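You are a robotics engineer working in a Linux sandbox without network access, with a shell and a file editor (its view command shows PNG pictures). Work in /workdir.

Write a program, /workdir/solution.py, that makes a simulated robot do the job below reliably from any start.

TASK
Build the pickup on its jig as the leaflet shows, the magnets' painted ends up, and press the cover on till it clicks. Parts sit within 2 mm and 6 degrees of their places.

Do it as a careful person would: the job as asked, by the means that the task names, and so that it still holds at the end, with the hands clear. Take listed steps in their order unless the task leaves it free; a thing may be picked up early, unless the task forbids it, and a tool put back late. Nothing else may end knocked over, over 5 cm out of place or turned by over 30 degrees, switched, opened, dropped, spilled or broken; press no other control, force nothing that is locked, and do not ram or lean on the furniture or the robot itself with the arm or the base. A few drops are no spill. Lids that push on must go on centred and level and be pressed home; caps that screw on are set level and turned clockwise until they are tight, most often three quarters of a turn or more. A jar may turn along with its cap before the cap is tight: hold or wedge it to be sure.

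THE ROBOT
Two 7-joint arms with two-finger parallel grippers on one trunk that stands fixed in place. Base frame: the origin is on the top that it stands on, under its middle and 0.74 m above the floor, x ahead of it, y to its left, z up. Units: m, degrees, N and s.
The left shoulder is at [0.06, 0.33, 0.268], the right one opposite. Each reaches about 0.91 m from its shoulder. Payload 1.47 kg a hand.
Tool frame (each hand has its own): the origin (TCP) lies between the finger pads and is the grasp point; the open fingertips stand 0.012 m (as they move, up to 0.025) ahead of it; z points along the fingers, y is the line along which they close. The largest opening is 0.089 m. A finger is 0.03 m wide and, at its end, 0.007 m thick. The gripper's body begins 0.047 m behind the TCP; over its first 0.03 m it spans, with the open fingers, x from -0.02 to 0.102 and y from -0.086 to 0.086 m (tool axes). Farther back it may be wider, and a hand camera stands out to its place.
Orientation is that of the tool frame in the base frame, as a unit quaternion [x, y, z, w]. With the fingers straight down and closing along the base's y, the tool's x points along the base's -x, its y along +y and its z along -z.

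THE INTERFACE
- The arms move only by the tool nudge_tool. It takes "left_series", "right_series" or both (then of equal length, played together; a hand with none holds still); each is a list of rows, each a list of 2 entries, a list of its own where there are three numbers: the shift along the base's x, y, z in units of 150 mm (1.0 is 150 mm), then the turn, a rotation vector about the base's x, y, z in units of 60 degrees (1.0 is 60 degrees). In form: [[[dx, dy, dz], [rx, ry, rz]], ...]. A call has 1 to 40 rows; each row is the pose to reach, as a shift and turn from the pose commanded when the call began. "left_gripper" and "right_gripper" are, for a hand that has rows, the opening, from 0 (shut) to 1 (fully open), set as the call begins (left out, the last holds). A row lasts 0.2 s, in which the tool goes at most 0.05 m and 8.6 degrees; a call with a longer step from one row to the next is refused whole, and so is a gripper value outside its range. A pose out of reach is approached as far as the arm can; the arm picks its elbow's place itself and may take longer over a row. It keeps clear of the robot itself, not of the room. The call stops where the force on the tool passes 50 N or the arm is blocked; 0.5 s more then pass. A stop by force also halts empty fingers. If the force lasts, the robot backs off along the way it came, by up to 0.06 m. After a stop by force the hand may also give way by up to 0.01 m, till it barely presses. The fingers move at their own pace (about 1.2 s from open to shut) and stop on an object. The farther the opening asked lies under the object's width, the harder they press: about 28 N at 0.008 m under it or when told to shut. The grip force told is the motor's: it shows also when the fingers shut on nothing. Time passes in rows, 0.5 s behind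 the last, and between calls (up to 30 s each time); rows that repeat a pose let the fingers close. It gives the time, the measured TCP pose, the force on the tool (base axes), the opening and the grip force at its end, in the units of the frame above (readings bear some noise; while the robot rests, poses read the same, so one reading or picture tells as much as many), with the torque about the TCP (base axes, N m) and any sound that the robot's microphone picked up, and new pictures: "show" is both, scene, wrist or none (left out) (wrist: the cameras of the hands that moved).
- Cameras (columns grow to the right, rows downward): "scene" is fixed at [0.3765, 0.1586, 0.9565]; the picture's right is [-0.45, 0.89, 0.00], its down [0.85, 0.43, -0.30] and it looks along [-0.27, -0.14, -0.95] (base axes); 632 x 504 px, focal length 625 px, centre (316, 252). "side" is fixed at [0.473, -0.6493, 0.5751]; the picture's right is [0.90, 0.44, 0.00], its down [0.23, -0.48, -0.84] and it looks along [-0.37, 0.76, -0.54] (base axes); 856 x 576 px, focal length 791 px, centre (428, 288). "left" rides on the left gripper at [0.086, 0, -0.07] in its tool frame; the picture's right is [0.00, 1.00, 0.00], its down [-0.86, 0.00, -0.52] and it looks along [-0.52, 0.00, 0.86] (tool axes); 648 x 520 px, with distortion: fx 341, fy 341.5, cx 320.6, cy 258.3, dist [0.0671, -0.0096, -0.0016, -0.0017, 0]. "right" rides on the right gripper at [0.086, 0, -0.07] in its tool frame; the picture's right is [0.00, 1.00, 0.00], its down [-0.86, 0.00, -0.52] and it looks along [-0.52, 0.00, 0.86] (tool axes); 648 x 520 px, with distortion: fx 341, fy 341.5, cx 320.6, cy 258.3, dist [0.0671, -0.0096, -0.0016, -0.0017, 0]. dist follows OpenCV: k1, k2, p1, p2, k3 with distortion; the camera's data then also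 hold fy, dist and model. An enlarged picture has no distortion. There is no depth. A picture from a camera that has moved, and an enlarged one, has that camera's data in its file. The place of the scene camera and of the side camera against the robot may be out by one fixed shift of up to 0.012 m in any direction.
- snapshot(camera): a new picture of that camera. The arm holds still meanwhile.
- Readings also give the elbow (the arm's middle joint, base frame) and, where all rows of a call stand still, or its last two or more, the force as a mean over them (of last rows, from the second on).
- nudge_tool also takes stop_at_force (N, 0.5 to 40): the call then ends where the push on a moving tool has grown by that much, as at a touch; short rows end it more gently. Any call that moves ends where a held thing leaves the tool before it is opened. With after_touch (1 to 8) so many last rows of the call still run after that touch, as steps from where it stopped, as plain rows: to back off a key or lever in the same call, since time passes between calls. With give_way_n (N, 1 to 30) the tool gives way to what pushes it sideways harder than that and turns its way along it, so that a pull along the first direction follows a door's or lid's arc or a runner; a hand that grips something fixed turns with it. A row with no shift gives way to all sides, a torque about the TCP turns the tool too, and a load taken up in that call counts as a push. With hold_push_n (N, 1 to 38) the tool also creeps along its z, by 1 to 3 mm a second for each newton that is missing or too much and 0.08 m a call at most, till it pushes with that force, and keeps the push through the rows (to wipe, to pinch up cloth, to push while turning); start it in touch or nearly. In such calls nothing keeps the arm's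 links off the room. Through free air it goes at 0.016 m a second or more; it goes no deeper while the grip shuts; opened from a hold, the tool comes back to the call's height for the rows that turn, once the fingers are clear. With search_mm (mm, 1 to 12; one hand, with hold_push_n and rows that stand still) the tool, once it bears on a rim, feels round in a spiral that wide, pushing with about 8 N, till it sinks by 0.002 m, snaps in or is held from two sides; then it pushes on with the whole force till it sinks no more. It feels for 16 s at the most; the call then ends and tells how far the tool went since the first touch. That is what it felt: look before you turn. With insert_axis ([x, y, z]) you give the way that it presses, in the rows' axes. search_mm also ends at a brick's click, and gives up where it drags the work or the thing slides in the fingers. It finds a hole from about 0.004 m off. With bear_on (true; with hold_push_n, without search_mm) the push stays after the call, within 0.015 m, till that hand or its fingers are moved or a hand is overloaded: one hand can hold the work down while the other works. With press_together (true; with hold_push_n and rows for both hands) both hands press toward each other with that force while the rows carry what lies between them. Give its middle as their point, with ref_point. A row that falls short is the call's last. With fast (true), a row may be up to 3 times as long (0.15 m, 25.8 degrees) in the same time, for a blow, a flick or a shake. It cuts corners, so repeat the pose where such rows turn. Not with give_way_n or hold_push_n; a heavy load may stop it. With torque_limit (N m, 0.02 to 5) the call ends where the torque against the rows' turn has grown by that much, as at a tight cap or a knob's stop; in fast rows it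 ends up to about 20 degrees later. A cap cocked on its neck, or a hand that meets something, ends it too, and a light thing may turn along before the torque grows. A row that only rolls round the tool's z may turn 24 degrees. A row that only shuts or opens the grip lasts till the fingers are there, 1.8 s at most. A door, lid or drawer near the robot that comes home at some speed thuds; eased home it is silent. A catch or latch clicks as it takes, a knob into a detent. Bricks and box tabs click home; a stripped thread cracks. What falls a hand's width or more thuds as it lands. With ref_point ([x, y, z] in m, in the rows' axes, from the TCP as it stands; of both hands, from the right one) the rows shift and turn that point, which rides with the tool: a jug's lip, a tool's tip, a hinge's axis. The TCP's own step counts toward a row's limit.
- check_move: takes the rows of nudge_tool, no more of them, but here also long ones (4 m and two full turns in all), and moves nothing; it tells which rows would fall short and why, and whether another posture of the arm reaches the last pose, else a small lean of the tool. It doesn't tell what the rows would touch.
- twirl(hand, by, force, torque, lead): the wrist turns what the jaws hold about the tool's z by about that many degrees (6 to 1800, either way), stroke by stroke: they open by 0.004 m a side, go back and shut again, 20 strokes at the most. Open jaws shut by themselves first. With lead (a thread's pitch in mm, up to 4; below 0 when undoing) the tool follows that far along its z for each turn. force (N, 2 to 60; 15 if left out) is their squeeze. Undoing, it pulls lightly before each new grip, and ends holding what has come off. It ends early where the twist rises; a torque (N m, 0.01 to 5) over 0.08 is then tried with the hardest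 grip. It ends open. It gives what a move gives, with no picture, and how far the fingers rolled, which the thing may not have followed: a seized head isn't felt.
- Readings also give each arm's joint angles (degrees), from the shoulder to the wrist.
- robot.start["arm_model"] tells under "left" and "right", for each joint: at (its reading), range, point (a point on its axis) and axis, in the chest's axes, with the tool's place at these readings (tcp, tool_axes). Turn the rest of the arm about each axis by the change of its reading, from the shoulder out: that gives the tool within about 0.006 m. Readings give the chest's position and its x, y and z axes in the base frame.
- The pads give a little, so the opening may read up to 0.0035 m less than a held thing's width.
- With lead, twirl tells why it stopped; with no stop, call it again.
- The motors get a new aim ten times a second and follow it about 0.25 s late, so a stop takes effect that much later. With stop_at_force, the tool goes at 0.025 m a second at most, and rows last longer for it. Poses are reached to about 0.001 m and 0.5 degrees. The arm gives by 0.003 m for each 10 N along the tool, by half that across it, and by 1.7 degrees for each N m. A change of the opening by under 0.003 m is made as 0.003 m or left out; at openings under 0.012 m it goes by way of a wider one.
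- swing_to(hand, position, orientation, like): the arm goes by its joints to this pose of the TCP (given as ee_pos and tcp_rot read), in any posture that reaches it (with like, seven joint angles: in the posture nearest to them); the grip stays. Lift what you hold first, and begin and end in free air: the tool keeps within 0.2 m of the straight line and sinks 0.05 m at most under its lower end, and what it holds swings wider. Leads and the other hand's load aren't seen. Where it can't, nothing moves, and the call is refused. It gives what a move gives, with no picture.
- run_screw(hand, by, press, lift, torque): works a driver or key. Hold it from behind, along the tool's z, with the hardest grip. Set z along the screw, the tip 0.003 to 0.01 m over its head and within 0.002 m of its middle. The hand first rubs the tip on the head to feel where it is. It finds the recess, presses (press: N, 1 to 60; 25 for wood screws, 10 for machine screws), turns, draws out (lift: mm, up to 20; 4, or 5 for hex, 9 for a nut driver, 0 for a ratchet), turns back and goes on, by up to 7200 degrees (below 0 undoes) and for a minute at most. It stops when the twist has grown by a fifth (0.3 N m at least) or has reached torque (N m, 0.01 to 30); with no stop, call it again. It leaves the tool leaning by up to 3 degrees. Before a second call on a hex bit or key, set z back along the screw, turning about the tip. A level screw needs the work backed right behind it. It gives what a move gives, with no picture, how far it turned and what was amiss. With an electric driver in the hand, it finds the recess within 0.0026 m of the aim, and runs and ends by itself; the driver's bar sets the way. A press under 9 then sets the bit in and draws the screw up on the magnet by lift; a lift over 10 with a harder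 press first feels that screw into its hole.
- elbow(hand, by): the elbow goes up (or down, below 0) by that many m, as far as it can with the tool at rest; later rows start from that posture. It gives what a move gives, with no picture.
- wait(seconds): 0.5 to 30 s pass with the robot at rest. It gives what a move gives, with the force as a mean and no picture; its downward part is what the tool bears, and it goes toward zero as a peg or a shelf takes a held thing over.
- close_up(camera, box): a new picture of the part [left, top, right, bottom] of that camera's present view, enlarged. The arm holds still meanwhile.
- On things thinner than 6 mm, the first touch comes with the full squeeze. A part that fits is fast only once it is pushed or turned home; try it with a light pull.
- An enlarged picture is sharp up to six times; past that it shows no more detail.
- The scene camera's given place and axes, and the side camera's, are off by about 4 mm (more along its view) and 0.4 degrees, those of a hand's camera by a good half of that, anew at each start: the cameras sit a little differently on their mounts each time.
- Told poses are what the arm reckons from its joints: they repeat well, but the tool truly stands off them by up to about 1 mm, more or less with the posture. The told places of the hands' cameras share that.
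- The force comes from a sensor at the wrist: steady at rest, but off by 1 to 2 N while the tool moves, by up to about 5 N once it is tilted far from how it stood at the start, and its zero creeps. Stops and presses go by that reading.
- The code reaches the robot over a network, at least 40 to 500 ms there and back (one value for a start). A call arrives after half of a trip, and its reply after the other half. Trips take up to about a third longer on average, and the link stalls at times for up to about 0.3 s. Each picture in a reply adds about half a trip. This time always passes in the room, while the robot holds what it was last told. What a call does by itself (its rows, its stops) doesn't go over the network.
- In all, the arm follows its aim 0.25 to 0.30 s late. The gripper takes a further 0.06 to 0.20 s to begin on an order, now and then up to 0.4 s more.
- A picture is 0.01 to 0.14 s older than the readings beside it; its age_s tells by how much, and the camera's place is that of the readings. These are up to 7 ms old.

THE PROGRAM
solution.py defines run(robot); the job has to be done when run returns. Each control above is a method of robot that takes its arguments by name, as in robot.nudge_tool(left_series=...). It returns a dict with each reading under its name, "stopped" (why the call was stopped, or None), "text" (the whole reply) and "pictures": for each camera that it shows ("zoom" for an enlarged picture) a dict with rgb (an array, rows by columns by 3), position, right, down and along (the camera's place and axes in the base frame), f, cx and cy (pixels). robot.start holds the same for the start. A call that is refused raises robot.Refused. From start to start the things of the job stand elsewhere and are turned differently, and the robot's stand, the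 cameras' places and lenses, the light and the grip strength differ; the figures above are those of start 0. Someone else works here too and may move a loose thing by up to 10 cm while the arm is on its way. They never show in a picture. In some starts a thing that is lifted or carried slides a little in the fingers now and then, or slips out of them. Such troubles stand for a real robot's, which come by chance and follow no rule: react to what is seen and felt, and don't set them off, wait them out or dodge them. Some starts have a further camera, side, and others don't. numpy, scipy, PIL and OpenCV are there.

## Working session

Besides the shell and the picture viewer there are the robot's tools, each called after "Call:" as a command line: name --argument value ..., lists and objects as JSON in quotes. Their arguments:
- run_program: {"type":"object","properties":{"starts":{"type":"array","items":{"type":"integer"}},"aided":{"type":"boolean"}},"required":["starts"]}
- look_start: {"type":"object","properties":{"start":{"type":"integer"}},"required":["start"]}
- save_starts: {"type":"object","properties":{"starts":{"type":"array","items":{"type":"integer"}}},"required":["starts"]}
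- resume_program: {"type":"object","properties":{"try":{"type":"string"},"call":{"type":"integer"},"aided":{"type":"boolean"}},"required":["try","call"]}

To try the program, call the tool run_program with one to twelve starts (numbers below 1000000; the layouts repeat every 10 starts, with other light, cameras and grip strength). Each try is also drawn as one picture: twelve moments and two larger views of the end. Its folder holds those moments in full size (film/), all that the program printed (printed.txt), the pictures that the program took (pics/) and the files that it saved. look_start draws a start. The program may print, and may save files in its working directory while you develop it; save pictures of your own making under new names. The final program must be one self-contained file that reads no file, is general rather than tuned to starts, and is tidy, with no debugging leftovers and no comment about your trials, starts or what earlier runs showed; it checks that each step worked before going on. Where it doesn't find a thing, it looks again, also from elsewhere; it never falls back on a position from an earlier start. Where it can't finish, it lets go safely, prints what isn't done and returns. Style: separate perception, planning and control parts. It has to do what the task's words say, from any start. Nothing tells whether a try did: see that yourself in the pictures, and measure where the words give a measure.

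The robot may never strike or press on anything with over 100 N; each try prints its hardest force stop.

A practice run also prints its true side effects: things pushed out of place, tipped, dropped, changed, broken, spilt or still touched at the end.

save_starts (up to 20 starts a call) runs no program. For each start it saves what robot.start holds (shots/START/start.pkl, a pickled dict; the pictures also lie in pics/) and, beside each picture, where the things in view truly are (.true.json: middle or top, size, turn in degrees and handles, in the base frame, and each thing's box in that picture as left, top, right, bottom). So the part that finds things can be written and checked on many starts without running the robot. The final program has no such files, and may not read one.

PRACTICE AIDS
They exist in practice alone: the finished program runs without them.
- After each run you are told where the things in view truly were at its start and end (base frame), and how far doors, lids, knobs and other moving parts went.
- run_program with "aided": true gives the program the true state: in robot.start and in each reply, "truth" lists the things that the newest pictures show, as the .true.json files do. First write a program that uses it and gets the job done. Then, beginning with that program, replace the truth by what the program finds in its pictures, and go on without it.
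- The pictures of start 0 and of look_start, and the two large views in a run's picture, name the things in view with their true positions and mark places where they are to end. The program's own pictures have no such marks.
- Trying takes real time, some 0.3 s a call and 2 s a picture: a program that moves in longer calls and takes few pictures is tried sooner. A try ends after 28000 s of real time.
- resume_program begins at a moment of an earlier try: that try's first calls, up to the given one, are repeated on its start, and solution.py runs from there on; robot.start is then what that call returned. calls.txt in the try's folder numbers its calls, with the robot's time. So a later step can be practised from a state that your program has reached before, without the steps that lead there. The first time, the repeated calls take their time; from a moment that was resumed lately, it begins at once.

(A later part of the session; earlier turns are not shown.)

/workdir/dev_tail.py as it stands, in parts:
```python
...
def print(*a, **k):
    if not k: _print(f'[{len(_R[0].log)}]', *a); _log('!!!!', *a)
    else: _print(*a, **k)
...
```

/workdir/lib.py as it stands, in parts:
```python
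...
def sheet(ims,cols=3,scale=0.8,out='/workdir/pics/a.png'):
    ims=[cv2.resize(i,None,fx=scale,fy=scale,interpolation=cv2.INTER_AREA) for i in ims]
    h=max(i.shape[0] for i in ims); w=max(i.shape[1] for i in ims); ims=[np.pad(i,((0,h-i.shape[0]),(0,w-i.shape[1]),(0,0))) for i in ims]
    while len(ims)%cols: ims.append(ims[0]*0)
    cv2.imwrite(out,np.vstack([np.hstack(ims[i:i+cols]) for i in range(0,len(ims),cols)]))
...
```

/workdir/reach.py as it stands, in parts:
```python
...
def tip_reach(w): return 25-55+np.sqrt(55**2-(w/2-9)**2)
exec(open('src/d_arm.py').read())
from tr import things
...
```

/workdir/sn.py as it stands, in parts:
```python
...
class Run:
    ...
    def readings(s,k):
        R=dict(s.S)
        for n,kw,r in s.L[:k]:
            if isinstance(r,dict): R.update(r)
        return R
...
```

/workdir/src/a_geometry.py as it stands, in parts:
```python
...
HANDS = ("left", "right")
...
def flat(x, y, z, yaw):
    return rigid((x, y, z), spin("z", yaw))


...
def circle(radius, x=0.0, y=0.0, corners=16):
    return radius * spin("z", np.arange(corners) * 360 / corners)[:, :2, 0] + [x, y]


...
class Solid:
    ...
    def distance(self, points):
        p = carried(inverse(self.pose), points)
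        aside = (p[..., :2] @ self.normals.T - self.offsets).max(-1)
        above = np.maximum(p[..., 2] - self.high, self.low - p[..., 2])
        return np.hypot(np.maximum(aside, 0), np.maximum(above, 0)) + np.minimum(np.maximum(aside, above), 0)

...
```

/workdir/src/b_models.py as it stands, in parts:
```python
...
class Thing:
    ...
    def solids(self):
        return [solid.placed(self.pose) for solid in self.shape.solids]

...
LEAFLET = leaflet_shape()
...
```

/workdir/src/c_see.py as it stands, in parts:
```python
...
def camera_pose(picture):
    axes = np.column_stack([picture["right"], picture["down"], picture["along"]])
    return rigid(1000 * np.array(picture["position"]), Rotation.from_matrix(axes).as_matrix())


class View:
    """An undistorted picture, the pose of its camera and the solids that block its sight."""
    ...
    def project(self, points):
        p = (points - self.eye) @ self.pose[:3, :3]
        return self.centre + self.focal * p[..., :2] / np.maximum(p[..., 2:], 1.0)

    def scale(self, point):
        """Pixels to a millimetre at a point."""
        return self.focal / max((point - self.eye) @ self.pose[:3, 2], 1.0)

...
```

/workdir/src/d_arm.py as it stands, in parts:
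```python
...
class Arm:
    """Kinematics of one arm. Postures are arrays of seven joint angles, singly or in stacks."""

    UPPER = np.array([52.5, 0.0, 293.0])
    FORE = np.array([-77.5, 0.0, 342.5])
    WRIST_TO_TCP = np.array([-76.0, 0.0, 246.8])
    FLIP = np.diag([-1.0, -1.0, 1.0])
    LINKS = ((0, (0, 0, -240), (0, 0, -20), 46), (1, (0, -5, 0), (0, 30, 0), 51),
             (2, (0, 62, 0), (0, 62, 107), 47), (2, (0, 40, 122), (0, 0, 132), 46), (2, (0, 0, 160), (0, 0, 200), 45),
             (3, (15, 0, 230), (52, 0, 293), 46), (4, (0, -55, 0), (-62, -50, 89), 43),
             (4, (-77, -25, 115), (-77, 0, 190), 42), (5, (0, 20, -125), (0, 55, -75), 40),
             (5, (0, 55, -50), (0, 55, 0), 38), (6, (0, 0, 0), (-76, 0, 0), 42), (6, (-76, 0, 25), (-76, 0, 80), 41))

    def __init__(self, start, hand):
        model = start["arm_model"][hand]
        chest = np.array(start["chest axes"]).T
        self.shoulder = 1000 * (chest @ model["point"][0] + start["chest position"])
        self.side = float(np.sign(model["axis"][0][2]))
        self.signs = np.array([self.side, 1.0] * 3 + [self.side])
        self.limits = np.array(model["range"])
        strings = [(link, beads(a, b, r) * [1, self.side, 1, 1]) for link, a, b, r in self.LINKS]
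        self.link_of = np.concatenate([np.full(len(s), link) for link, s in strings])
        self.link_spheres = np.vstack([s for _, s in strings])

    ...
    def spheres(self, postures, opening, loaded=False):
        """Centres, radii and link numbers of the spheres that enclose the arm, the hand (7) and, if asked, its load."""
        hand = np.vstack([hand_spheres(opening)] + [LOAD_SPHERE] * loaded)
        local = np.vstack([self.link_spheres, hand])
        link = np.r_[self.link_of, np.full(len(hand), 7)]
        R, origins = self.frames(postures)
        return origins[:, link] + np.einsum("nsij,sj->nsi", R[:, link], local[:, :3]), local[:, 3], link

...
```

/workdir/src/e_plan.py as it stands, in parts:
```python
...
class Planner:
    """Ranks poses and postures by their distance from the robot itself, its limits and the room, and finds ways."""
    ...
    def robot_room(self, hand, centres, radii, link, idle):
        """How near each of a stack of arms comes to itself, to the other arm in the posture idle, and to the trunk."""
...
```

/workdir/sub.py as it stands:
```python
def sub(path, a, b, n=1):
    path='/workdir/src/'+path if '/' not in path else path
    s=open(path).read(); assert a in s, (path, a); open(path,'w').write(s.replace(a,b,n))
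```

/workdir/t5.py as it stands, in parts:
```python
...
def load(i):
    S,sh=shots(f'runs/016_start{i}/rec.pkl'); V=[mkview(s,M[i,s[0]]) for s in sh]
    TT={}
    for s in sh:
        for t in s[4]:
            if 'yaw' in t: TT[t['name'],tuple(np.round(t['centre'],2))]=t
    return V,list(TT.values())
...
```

View /workdir/pics/a.png

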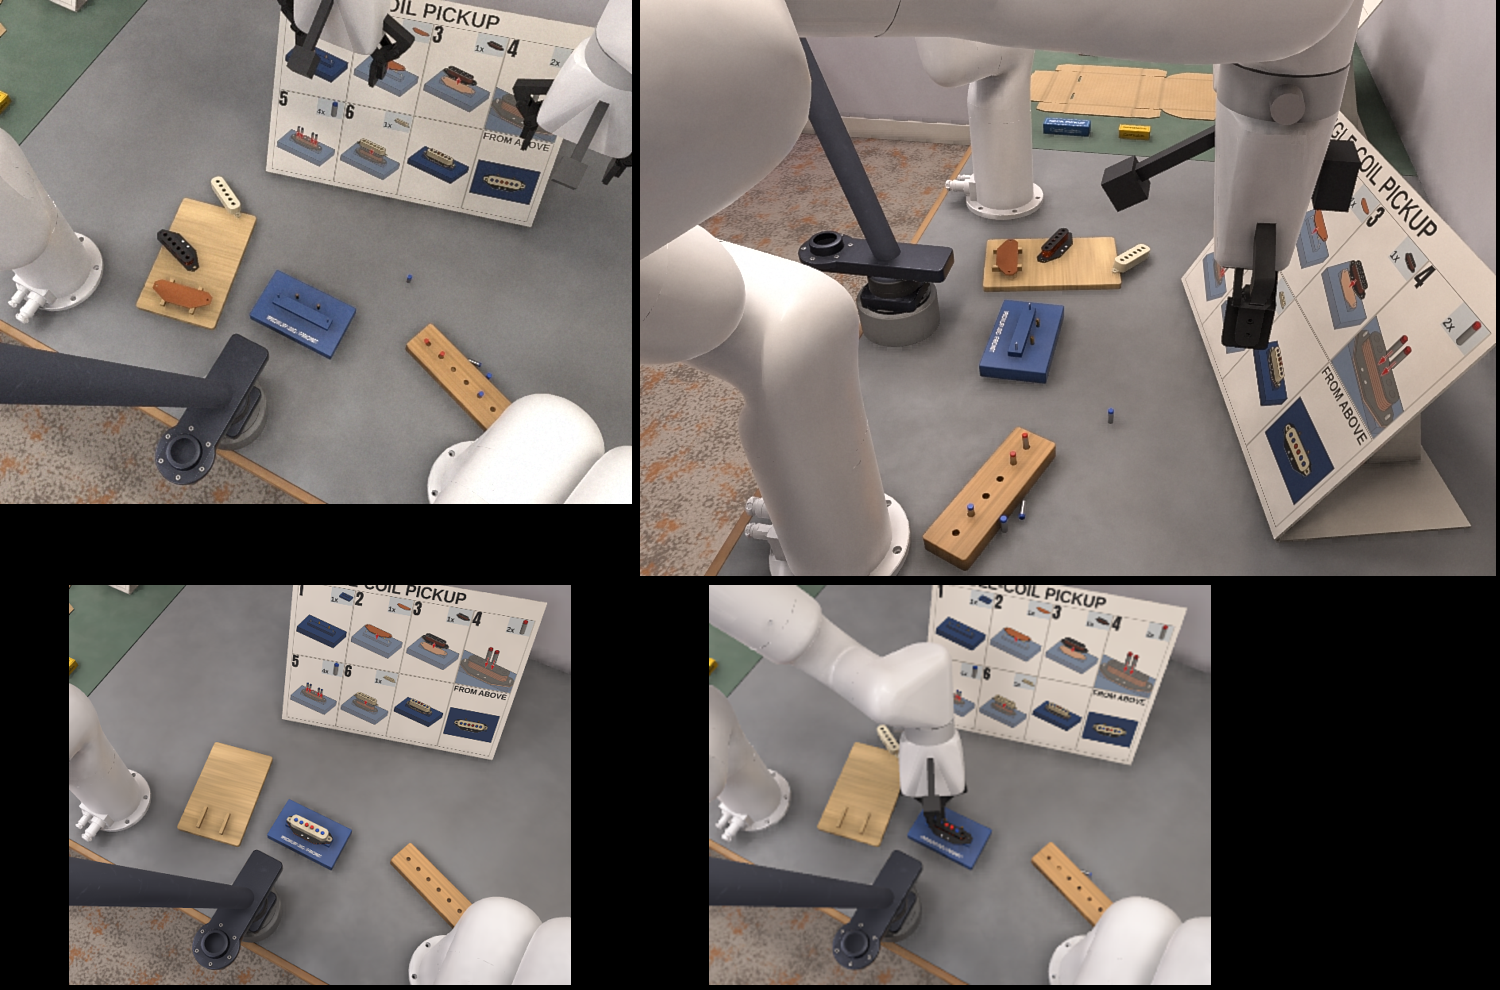

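```bash
cd /workdir; cat > t27.py <<'E'
exec(open('sn.py').read().split("if __name__")[0])
R=Run('021_start7'); P=Planner(R.S)
last=None
for i,(n,kw,r) in enumerate(R.L):
    if isinstance(r,dict):
        for x in r.get('truth') or []:
            if 'leaflet' in x['name'] and (x.get('centre'),x.get('yaw'),x.get('tilt'))!=last: last=(x.get('centre'),x.get('yaw'),x.get('tilt')); print(i,x)
lf=Thing(LEAFLET,flat(401.7,-49,0,-76))
for k in range(241,261):
    n,kw,rr=R.L[k-1]
    if n=='close_up': continue
    r=R.readings(k); q=np.array(r['left_joint angles']); c,rad,link=P.arms['left'].spheres(q,6.3)
    d=lf.solids[0].distance(c[0])-rad; j=d.argmin()
    own=P.robot_room('left',c,rad,link,np.array(r['right_joint angles']))
    print(k,q,'leaflet',d[j].round(1),'link',link[j],'own/other/trunk',own.round(),[l[:70] for l in rr['text'].split('\n') if 'lean' in l])
print(P.arms['left'].limits)
print(R.L[246][2]['text'])
E
python3 t27.py; cat runs/021_start7/calls.txt | sed -n 244,259p | cut -c1-200
```

```text
0 {'name': 'pickup leaflet', 'centre': [0.499, -0.031, 0.133], 'size': [0.42, 0.193, 0.265], 'yaw': -76.0, 'tilt': 0, 'foot_top_z': [0.0, 0.265]}
246 {'name': 'pickup leaflet', 'centre': [0.502, -0.031, 0.133], 'size': [0.42, 0.193, 0.265], 'yaw': -75.0, 'tilt': 0, 'foot_top_z': [0.0, 0.265]}
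248 {'name': 'pickup leaflet', 'centre': [0.506, -0.03, 0.133], 'size': [0.42, 0.193, 0.265], 'yaw': -75.0, 'tilt': 0, 'foot_top_z': [0.0, 0.265]}
255 {'name': 'pickup leaflet', 'centre': [0.507, -0.03, 0.133], 'size': [0.42, 0.193, 0.265], 'yaw': -75.0, 'tilt': 0, 'foot_top_z': [0.0, 0.265]}
241 [ 36.9  37.5  14.2  97.2  -1.9 108.3 -54.3] leaflet 74.4 link 7 own/other/trunk [[144. 277. 177.]] []
242 [  43.    64.4   17.1   67.7   26.   129.9 -145.9] leaflet 59.1 link 6 own/other/trunk [[ 77. 192. 103.]] []
243 [  43.    64.3   17.1   67.8   26.   129.9 -145.9] leaflet 59.5 link 6 own/other/trunk [[ 77. 192. 103.]] []
245 [  43.4   70.2   17.5   63.8   24.1  128.8 -147.2] leaflet 36.4 link 6 own/other/trunk [[ 78. 191. 102.]] []
247 [  43.6   71.4   17.4   62.6   23.7  128.5 -147. ] leaflet 31.8 link 6 own/other/trunk [[ 79. 191. 104.]] ['the left forearm leant on something, up to 11 N']
248 [  43.7   71.4   17.2   62.7   23.5  128.2 -146.8] leaflet 31.0 link 6 own/other/trunk [[ 80. 191. 105.]] []
249 [  43.8   72.7   17.4   61.7   23.2  128.3 -146.8] leaflet 27.1 link 6 own/other/trunk [[ 79. 191. 105.]] ['the left forearm leant on something, up to 5 N']
250 [  43.5   71.8   17.6   62.5   23.3  128.4 -146.7] leaflet 30.0 link 6 own/other/trunk [[ 79. 192. 104.]] []
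251 [  43.2   70.1   17.8   64.2   23.7  128.2 -146.4] leaflet 36.2 link 6 own/other/trunk [[ 80. 191. 102.]] []
253 [  43.1   70.5   17.6   64.1   23.3  127.2 -146.7] leaflet 31.3 link 6 own/other/trunk [[ 82. 193. 104.]] []
254 [  43.3   70.6   17.6   64.2   23.2  126.8 -146.4] leaflet 32.1 link 6 own/other/trunk [[ 83. 191. 103.]] []
255 [  43.5   72.4   17.6   62.8   22.7  126.5 -146.7] leaflet 25.2 link 6 own/other/trunk [[ 84. 191. 105.]] []
256 [  43.4   72.6   17.8   62.6   22.7  126.7 -147. ] leaflet 24.9 link 6 own/other/trunk [[ 83. 191. 105.]] ['the left forearm leant on something, up to 5 N']
257 [  42.5   69.    18.4   65.5   23.4  127.2 -146. ] leaflet 38.1 link 6 own/other/trunk [[ 83. 192. 103.]] ['the left forearm leant on something, up to 5 N']
259 [  41.5   64.4   19.6   68.4   24.8  128.5 -144.1] leaflet 60.6 link 6 own/other/trunk [[ 82. 191. 102.]] []
260 [  45.6   49.5   11.4   68.1    5.   132.4 -128.8] leaflet 115.1 link 6 own/other/trunk [[ 95. 242. 195.]] []
[[-175.  175.]
 [-116.  118.]
 [-175.  175.]
 [  -3.  181.]
 [-175.  175.]
 [ -95.  178.]
 [-175.  175.]]
t: 371.5
left_ee_pos: [0.187, -0.0581, 0.0783]
left_tcp_rot: [0.182, 0.684, 0.186, -0.681]
left_force: [0.6, -1.7, -0.7]
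left_ft_torque: [0.02, 0.1, -0.15]
left_grip_width: 0.0064
left_gripper_force: 27.3
left_joint angles: [43.6, 71.4, 17.4, 62.6, 23.7, 128.5, -147.0]
left_elbow: [0.262, 0.1161, 0.314]
right_ee_pos: [0.0603, -0.196, 0.841]
right_tcp_rot: [0.613, 0.611, 0.354, -0.354]
right_force: [-0.2, 0.3, 0.0]
right_ft_torque: [-0.03, -0.01, -0.03]
right_grip_width: 0.026
right_gripper_force: 0.1
right_joint angles: [87.0, -30.2, -1.2, 40.4, 3.3, 109.9, -1.2]
right_elbow: [0.056, -0.4321, 0.548]
left joints allow a turn about the tool's z of: [80.0, -340.0]
the left forearm leant on something, up to 11 N
chest position: [-0.0, 0.0002, 0.2681]
chest axes: [[1.0, 0.0, 0.0], [0.0, 1.0, 0.0], [0.0, 0.0, 1.0]]
244 368.9 s close_up
245 370.2 s nudge_tool
246 370.4 s close_up
247 371.5 s nudge_tool
248 372.4 s nudge_tool
249 374.4 s nudge_tool
250 375.3 s nudge_tool
251 376.2 s nudge_tool
252 376.4 s close_up
253 377.5 s nudge_tool
254 378.4 s nudge_tool
255 380.3 s nudge_tool
256 381.4 s nudge_tool
257 382.8 s nudge_tool
258 382.9 s close_up
259 387.7 s nudge_tool
```

```bash
cd /workdir; cat > t28.py <<'E'
exec(open('sn.py').read().split("if __name__")[0])
ims=[]
for run,f in [a.split(':') for a in sys.argv[1:]]:
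    R=Run(run); P=Planner(R.S); fn=glob.glob(R.dir+f'/film/{f}_*')[0]; t=float(fn.split('_')[-1][:-5])
    ks=[i+1 for i,(n,kw,r) in enumerate(R.L) if isinstance(r,dict) and abs(r.get('t',-9)-t)<0.51]; print(run,f,t,ks)
    im=cv2.imread(fn)[:,69:571]; im=cv2.resize(im,(1264,1008),interpolation=cv2.INTER_CUBIC)
    pic=R.S['pictures']['scene']; v=View(pic,camera_pose(pic)); r=R.readings(ks[0])
    for h in HANDS:
        c,rad,link=P.arms[h].spheres(np.array(r[h+'_joint angles']),r[h+'_grip_width']*1e3)
        for p,a,l in zip(c[0],rad,link):
            if l>=4 and l<7 and v.scale(p)<5: cv2.circle(im,tuple((2*v.project(p)).astype(int).tolist()),int(2*a*v.scale(p)),[(255,0,0),(0,160,0),(0,0,255)][l-4],1)
    ims.append(im)
sheet(ims,2,0.7)
E
python3 t28.py 021_start7:10 021_start7:09 021_start7:08 021_start7:07
```

```text
021_start7 10 365.0 [241]
021_start7 09 294.0 [200]
021_start7 08 249.0 [169]
021_start7 07 201.0 [132]
```

View /workdir/pics/a.png

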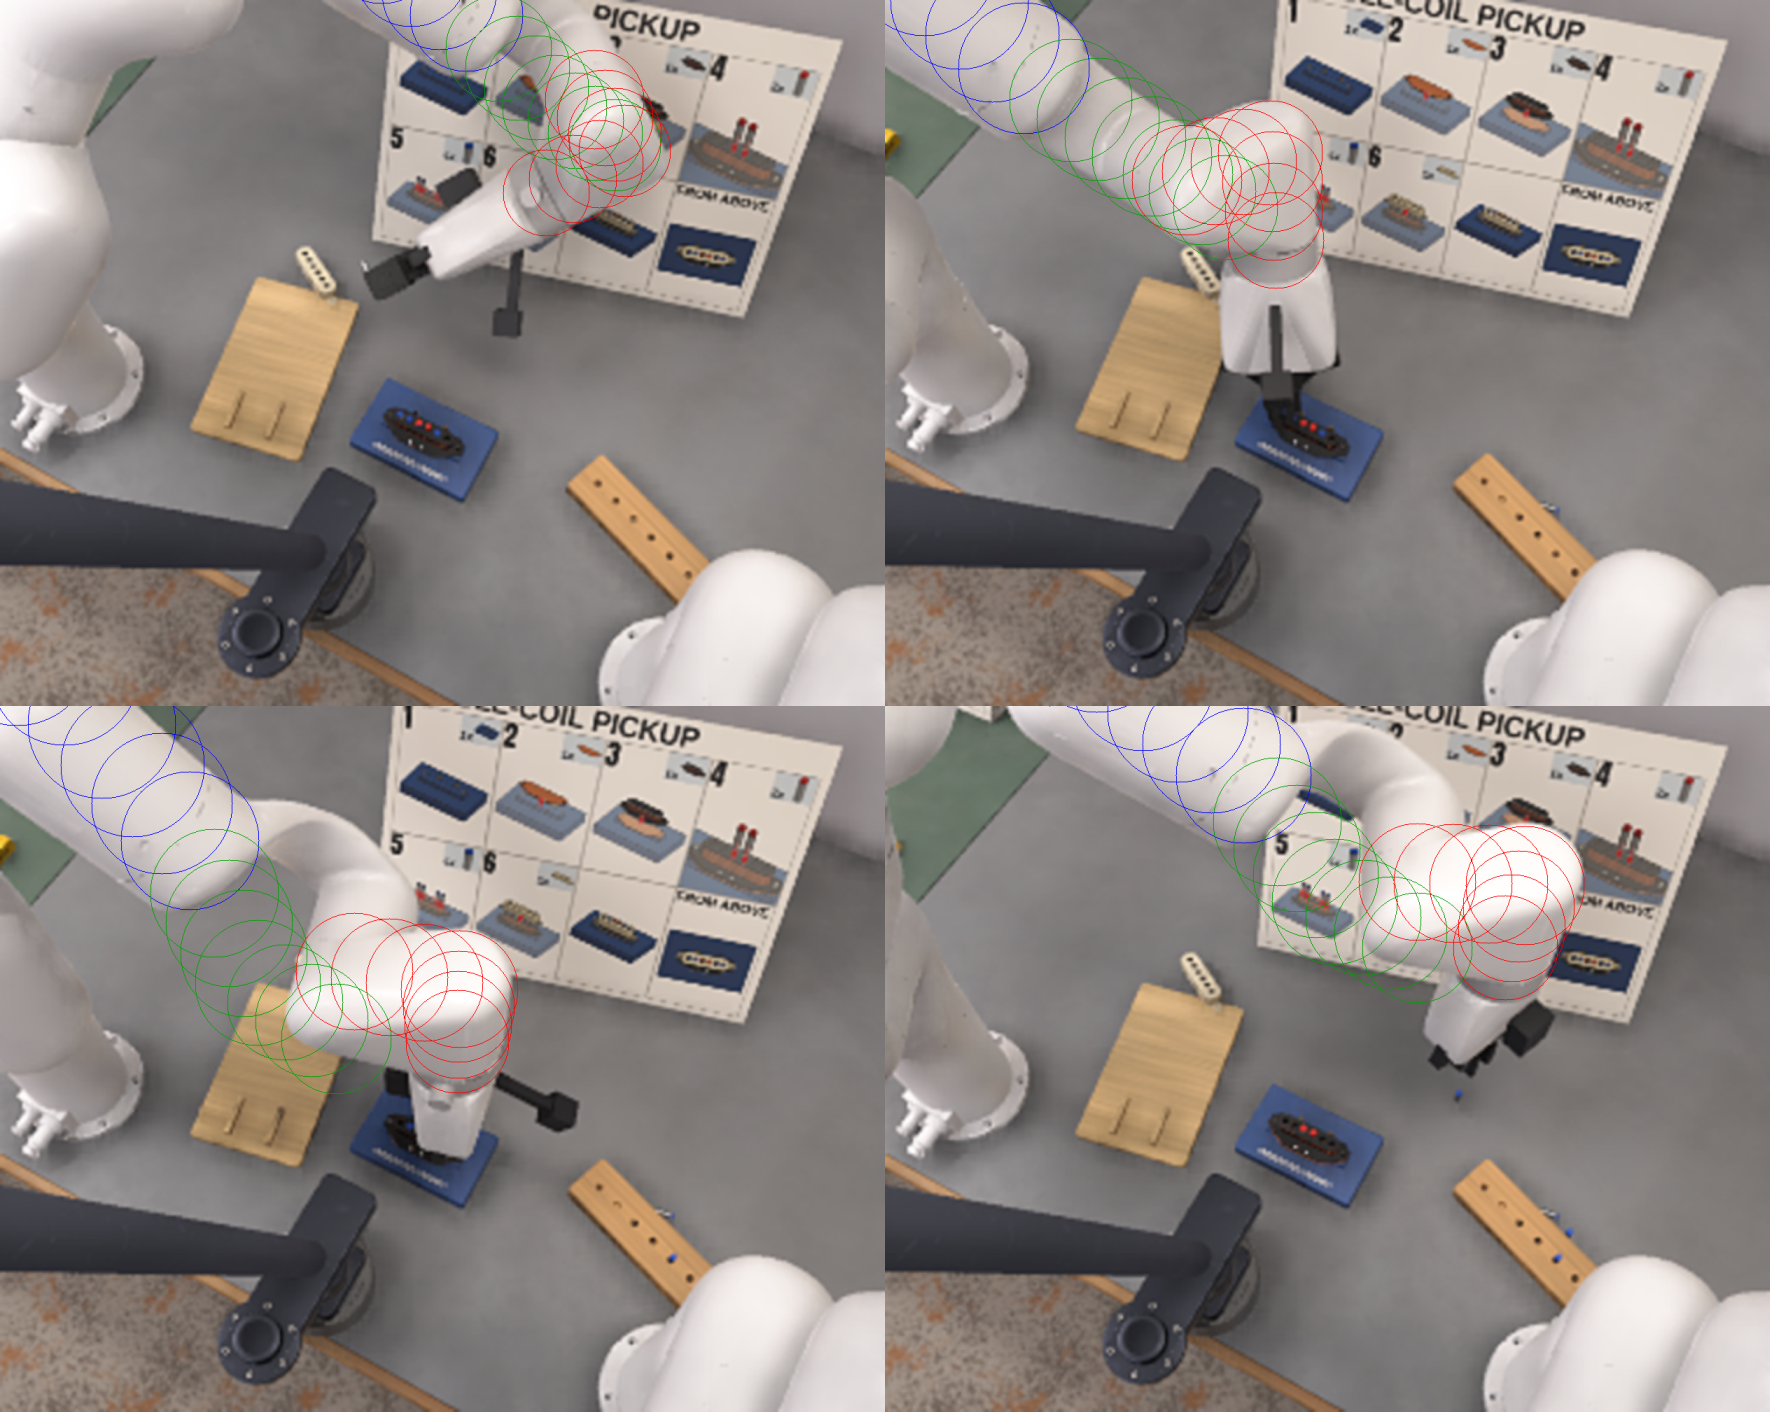

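```bash
cd /workdir; cat > t28.py <<'E'
exec(open('sn.py').read().split("if __name__")[0])
ims=[]
COL=[(0,0,0),(255,0,255),(0,140,255),(200,200,0),(255,0,0),(0,160,0),(0,0,255)]
def over(im,v,P,r,k):
    for h in HANDS:
        c,rad,link=P.arms[h].spheres(np.array(r[h+'_joint angles']),r[h+'_grip_width']*1e3)
        for p,a,l in zip(c[0],rad,link):
            if l<7 and v.scale(p)<5: cv2.circle(im,tuple((k*v.project(p)).astype(int).tolist()),int(k*a*v.scale(p)),COL[l],1)
for run,f in [a.split(':') for a in sys.argv[1:]]:
    if f in('side','scene','left','right'):
        S=pickle.load(open(f'shots/{run}/start.pkl','rb')); P=Planner(S); pic=S['pictures'][f]; im=pic['rgb'][...,::-1].copy(); k=1264/im.shape[1]; im=cv2.resize(im,None,fx=k,fy=k); over(im,View(pic,camera_pose(pic)),P,S,k); ims.append(im); continue
    R=Run(run); P=Planner(R.S); fn=glob.glob(R.dir+f'/film/{f}_*')[0]; t=float(fn.split('_')[-1][:-5])
    ks=[i+1 for i,(n,kw,r) in enumerate(R.L) if isinstance(r,dict) and abs(r.get('t',-9)-t)<0.51]; print(run,f,t,ks,[a.side for a in P.arms.values()])
    im=cv2.imread(fn)[:,69:571]; im=cv2.resize(im,(1264,1008),interpolation=cv2.INTER_CUBIC)
    pic=R.S['pictures']['scene']; over(im,View(pic,camera_pose(pic)),P,R.readings(ks[0]),2)
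    ims.append(im)
sheet(ims,3,0.5)
E
python3 t28.py 021_start6:03 021_start6:05 021_start6:08 021_start4:04 021_start4:07 021_start4:09 021_start0:02 021_start0:05 7:side
```

```text
021_start6 03 118.0 [65] [-1.0, 1.0]
021_start6 05 229.0 [137] [-1.0, 1.0]
021_start6 08 612.0 [310] [-1.0, 1.0]
021_start4 04 135.0 [93] [-1.0, 1.0]
021_start4 07 375.0 [231] [-1.0, 1.0]
021_start4 09 616.0 [353] [-1.0, 1.0]
021_start0 02 70.0 [30] [-1.0, 1.0]
021_start0 05 204.0 [85] [-1.0, 1.0]
```

View /workdir/pics/a.png

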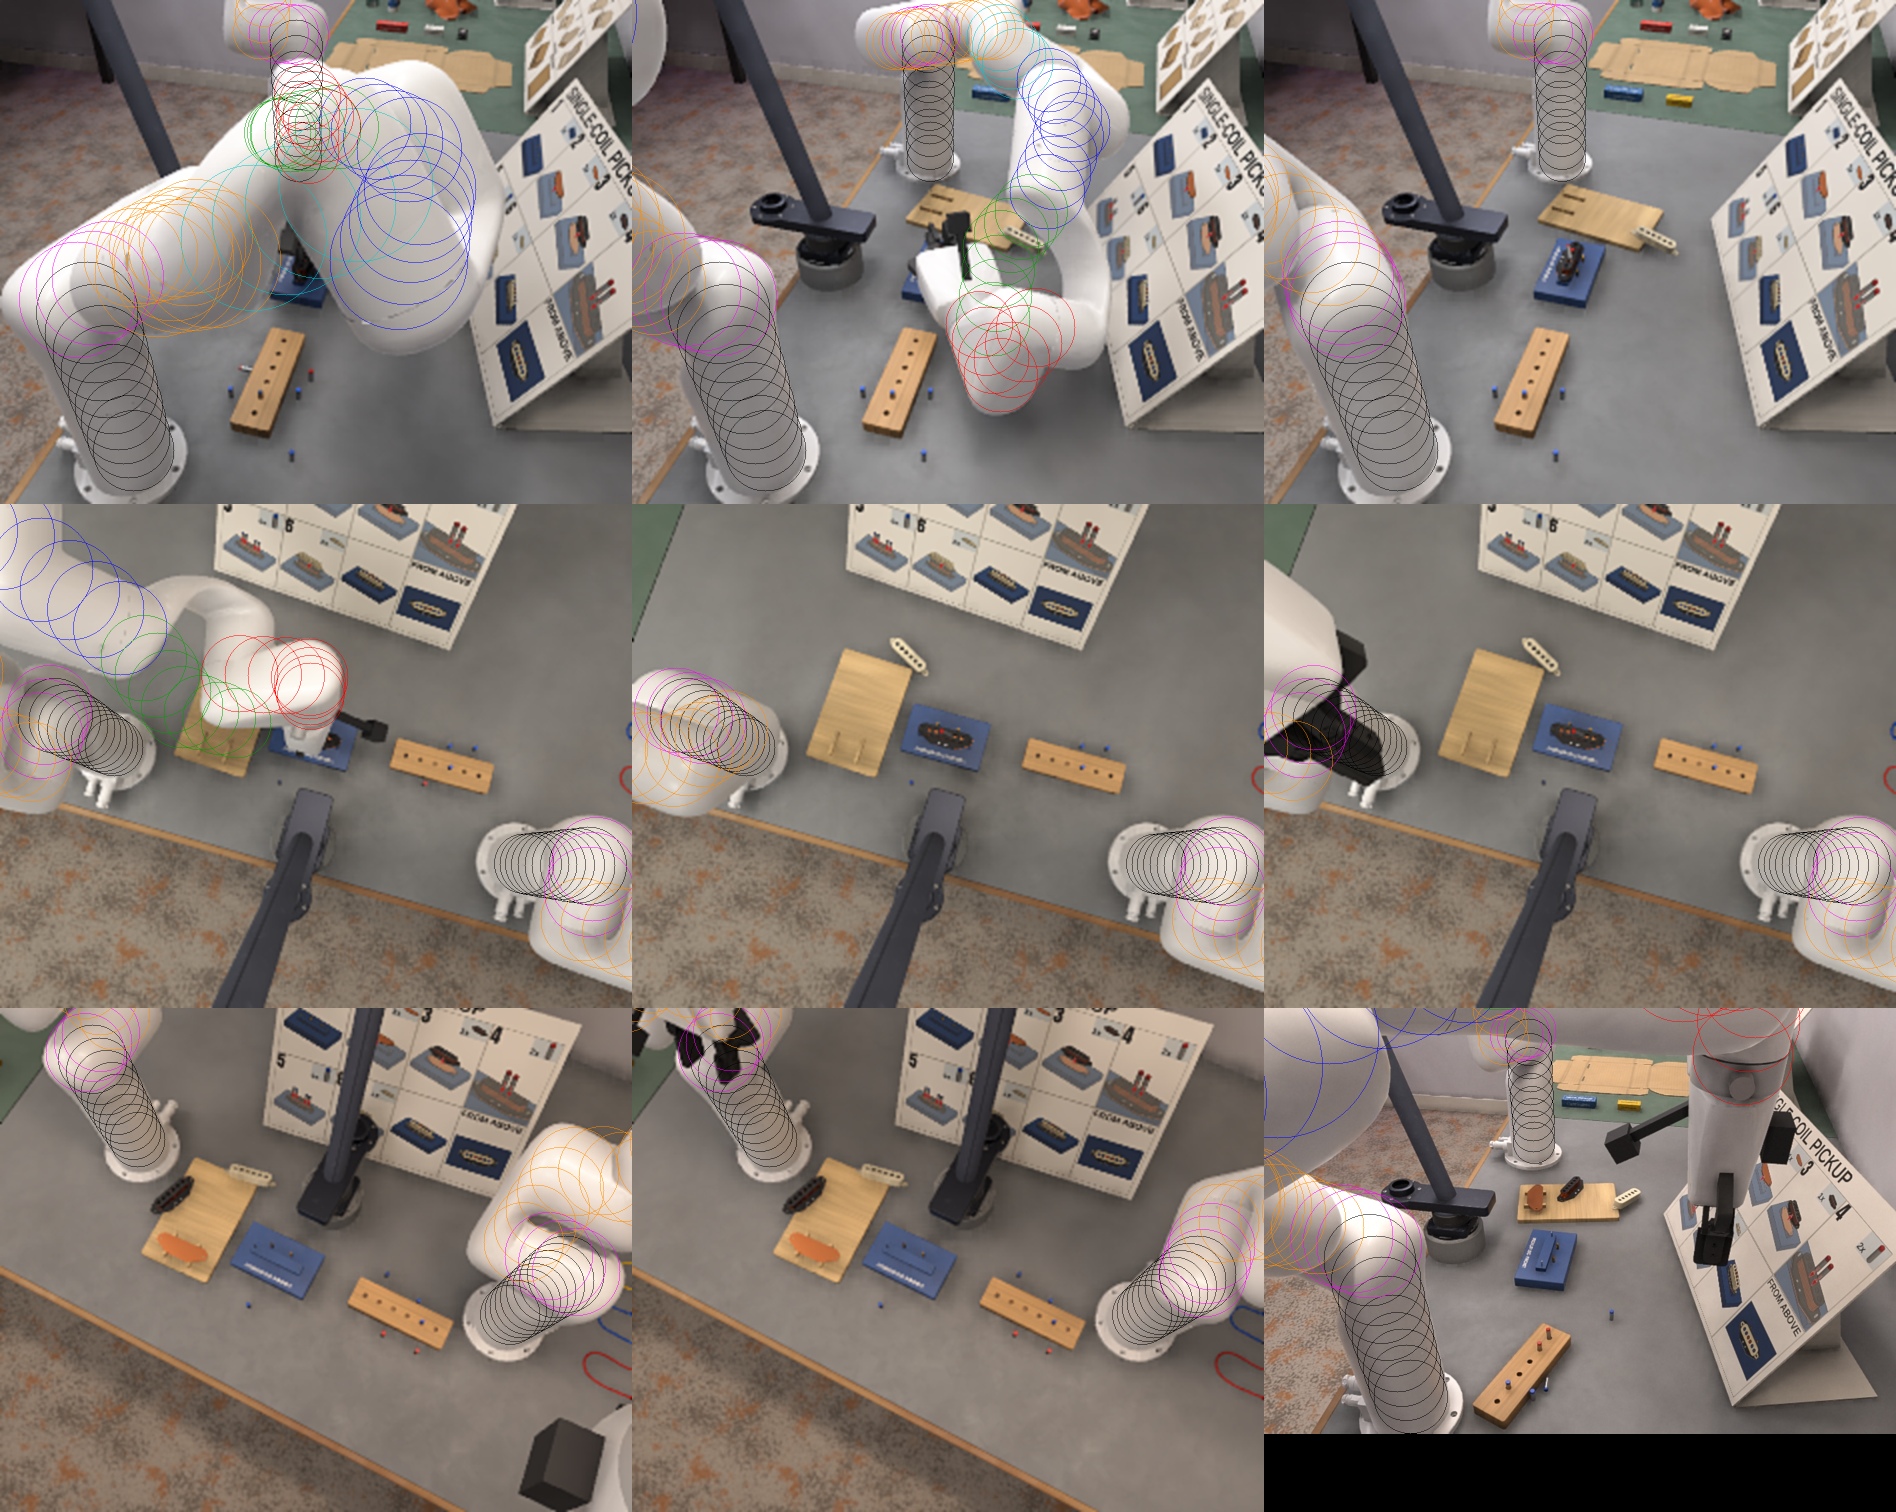

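```bash
cd /workdir; python3 - <<'E'
from sub import sub
s=open('src/d_arm.py').read()
a=s.index("    LINKS = (("); b=s.index("    def __init__(self, start, hand)")
s=s[:a]+'''    LINKS = ((0, (0, 0, -240), (0, 0, -20), 46), (1, (0, -5, 0), (0, 30, 0), 51),
             (2, (0, 78, 0), (0, 74, 107), 49), (2, (0, 45, 122), (0, 0, 132), 47), (2, (0, 0, 160), (0, 0, 200), 45),
             (3, (15, 0, 230), (52, 0, 293), 47), (4, (0, -72, 0), (-62, -64, 89), 45),
             (4, (-77, -30, 115), (-77, 0, 190), 43), (5, (0, -20, -130), (0, -58, -90), 38),
             (5, (0, -60, -60), (0, -50, 0), 40), (6, (0, 25, 0), (-76, 0, 0), 44), (6, (-76, 0, 25), (-76, 0, 80), 41))

'''+s[b:]
open('src/d_arm.py','w').write(s)
E
sed -i 's/sheet(ims,3,0.5)/sheet(ims,3,0.52)/' t28.py; python3 t28.py 021_start6:03 021_start6:05 021_start6:02 021_start4:04 021_start7:10 021_start7:08 021_start7:04 021_start7:03 021_start4:02 >/dev/null
```

```text
(no output)
```

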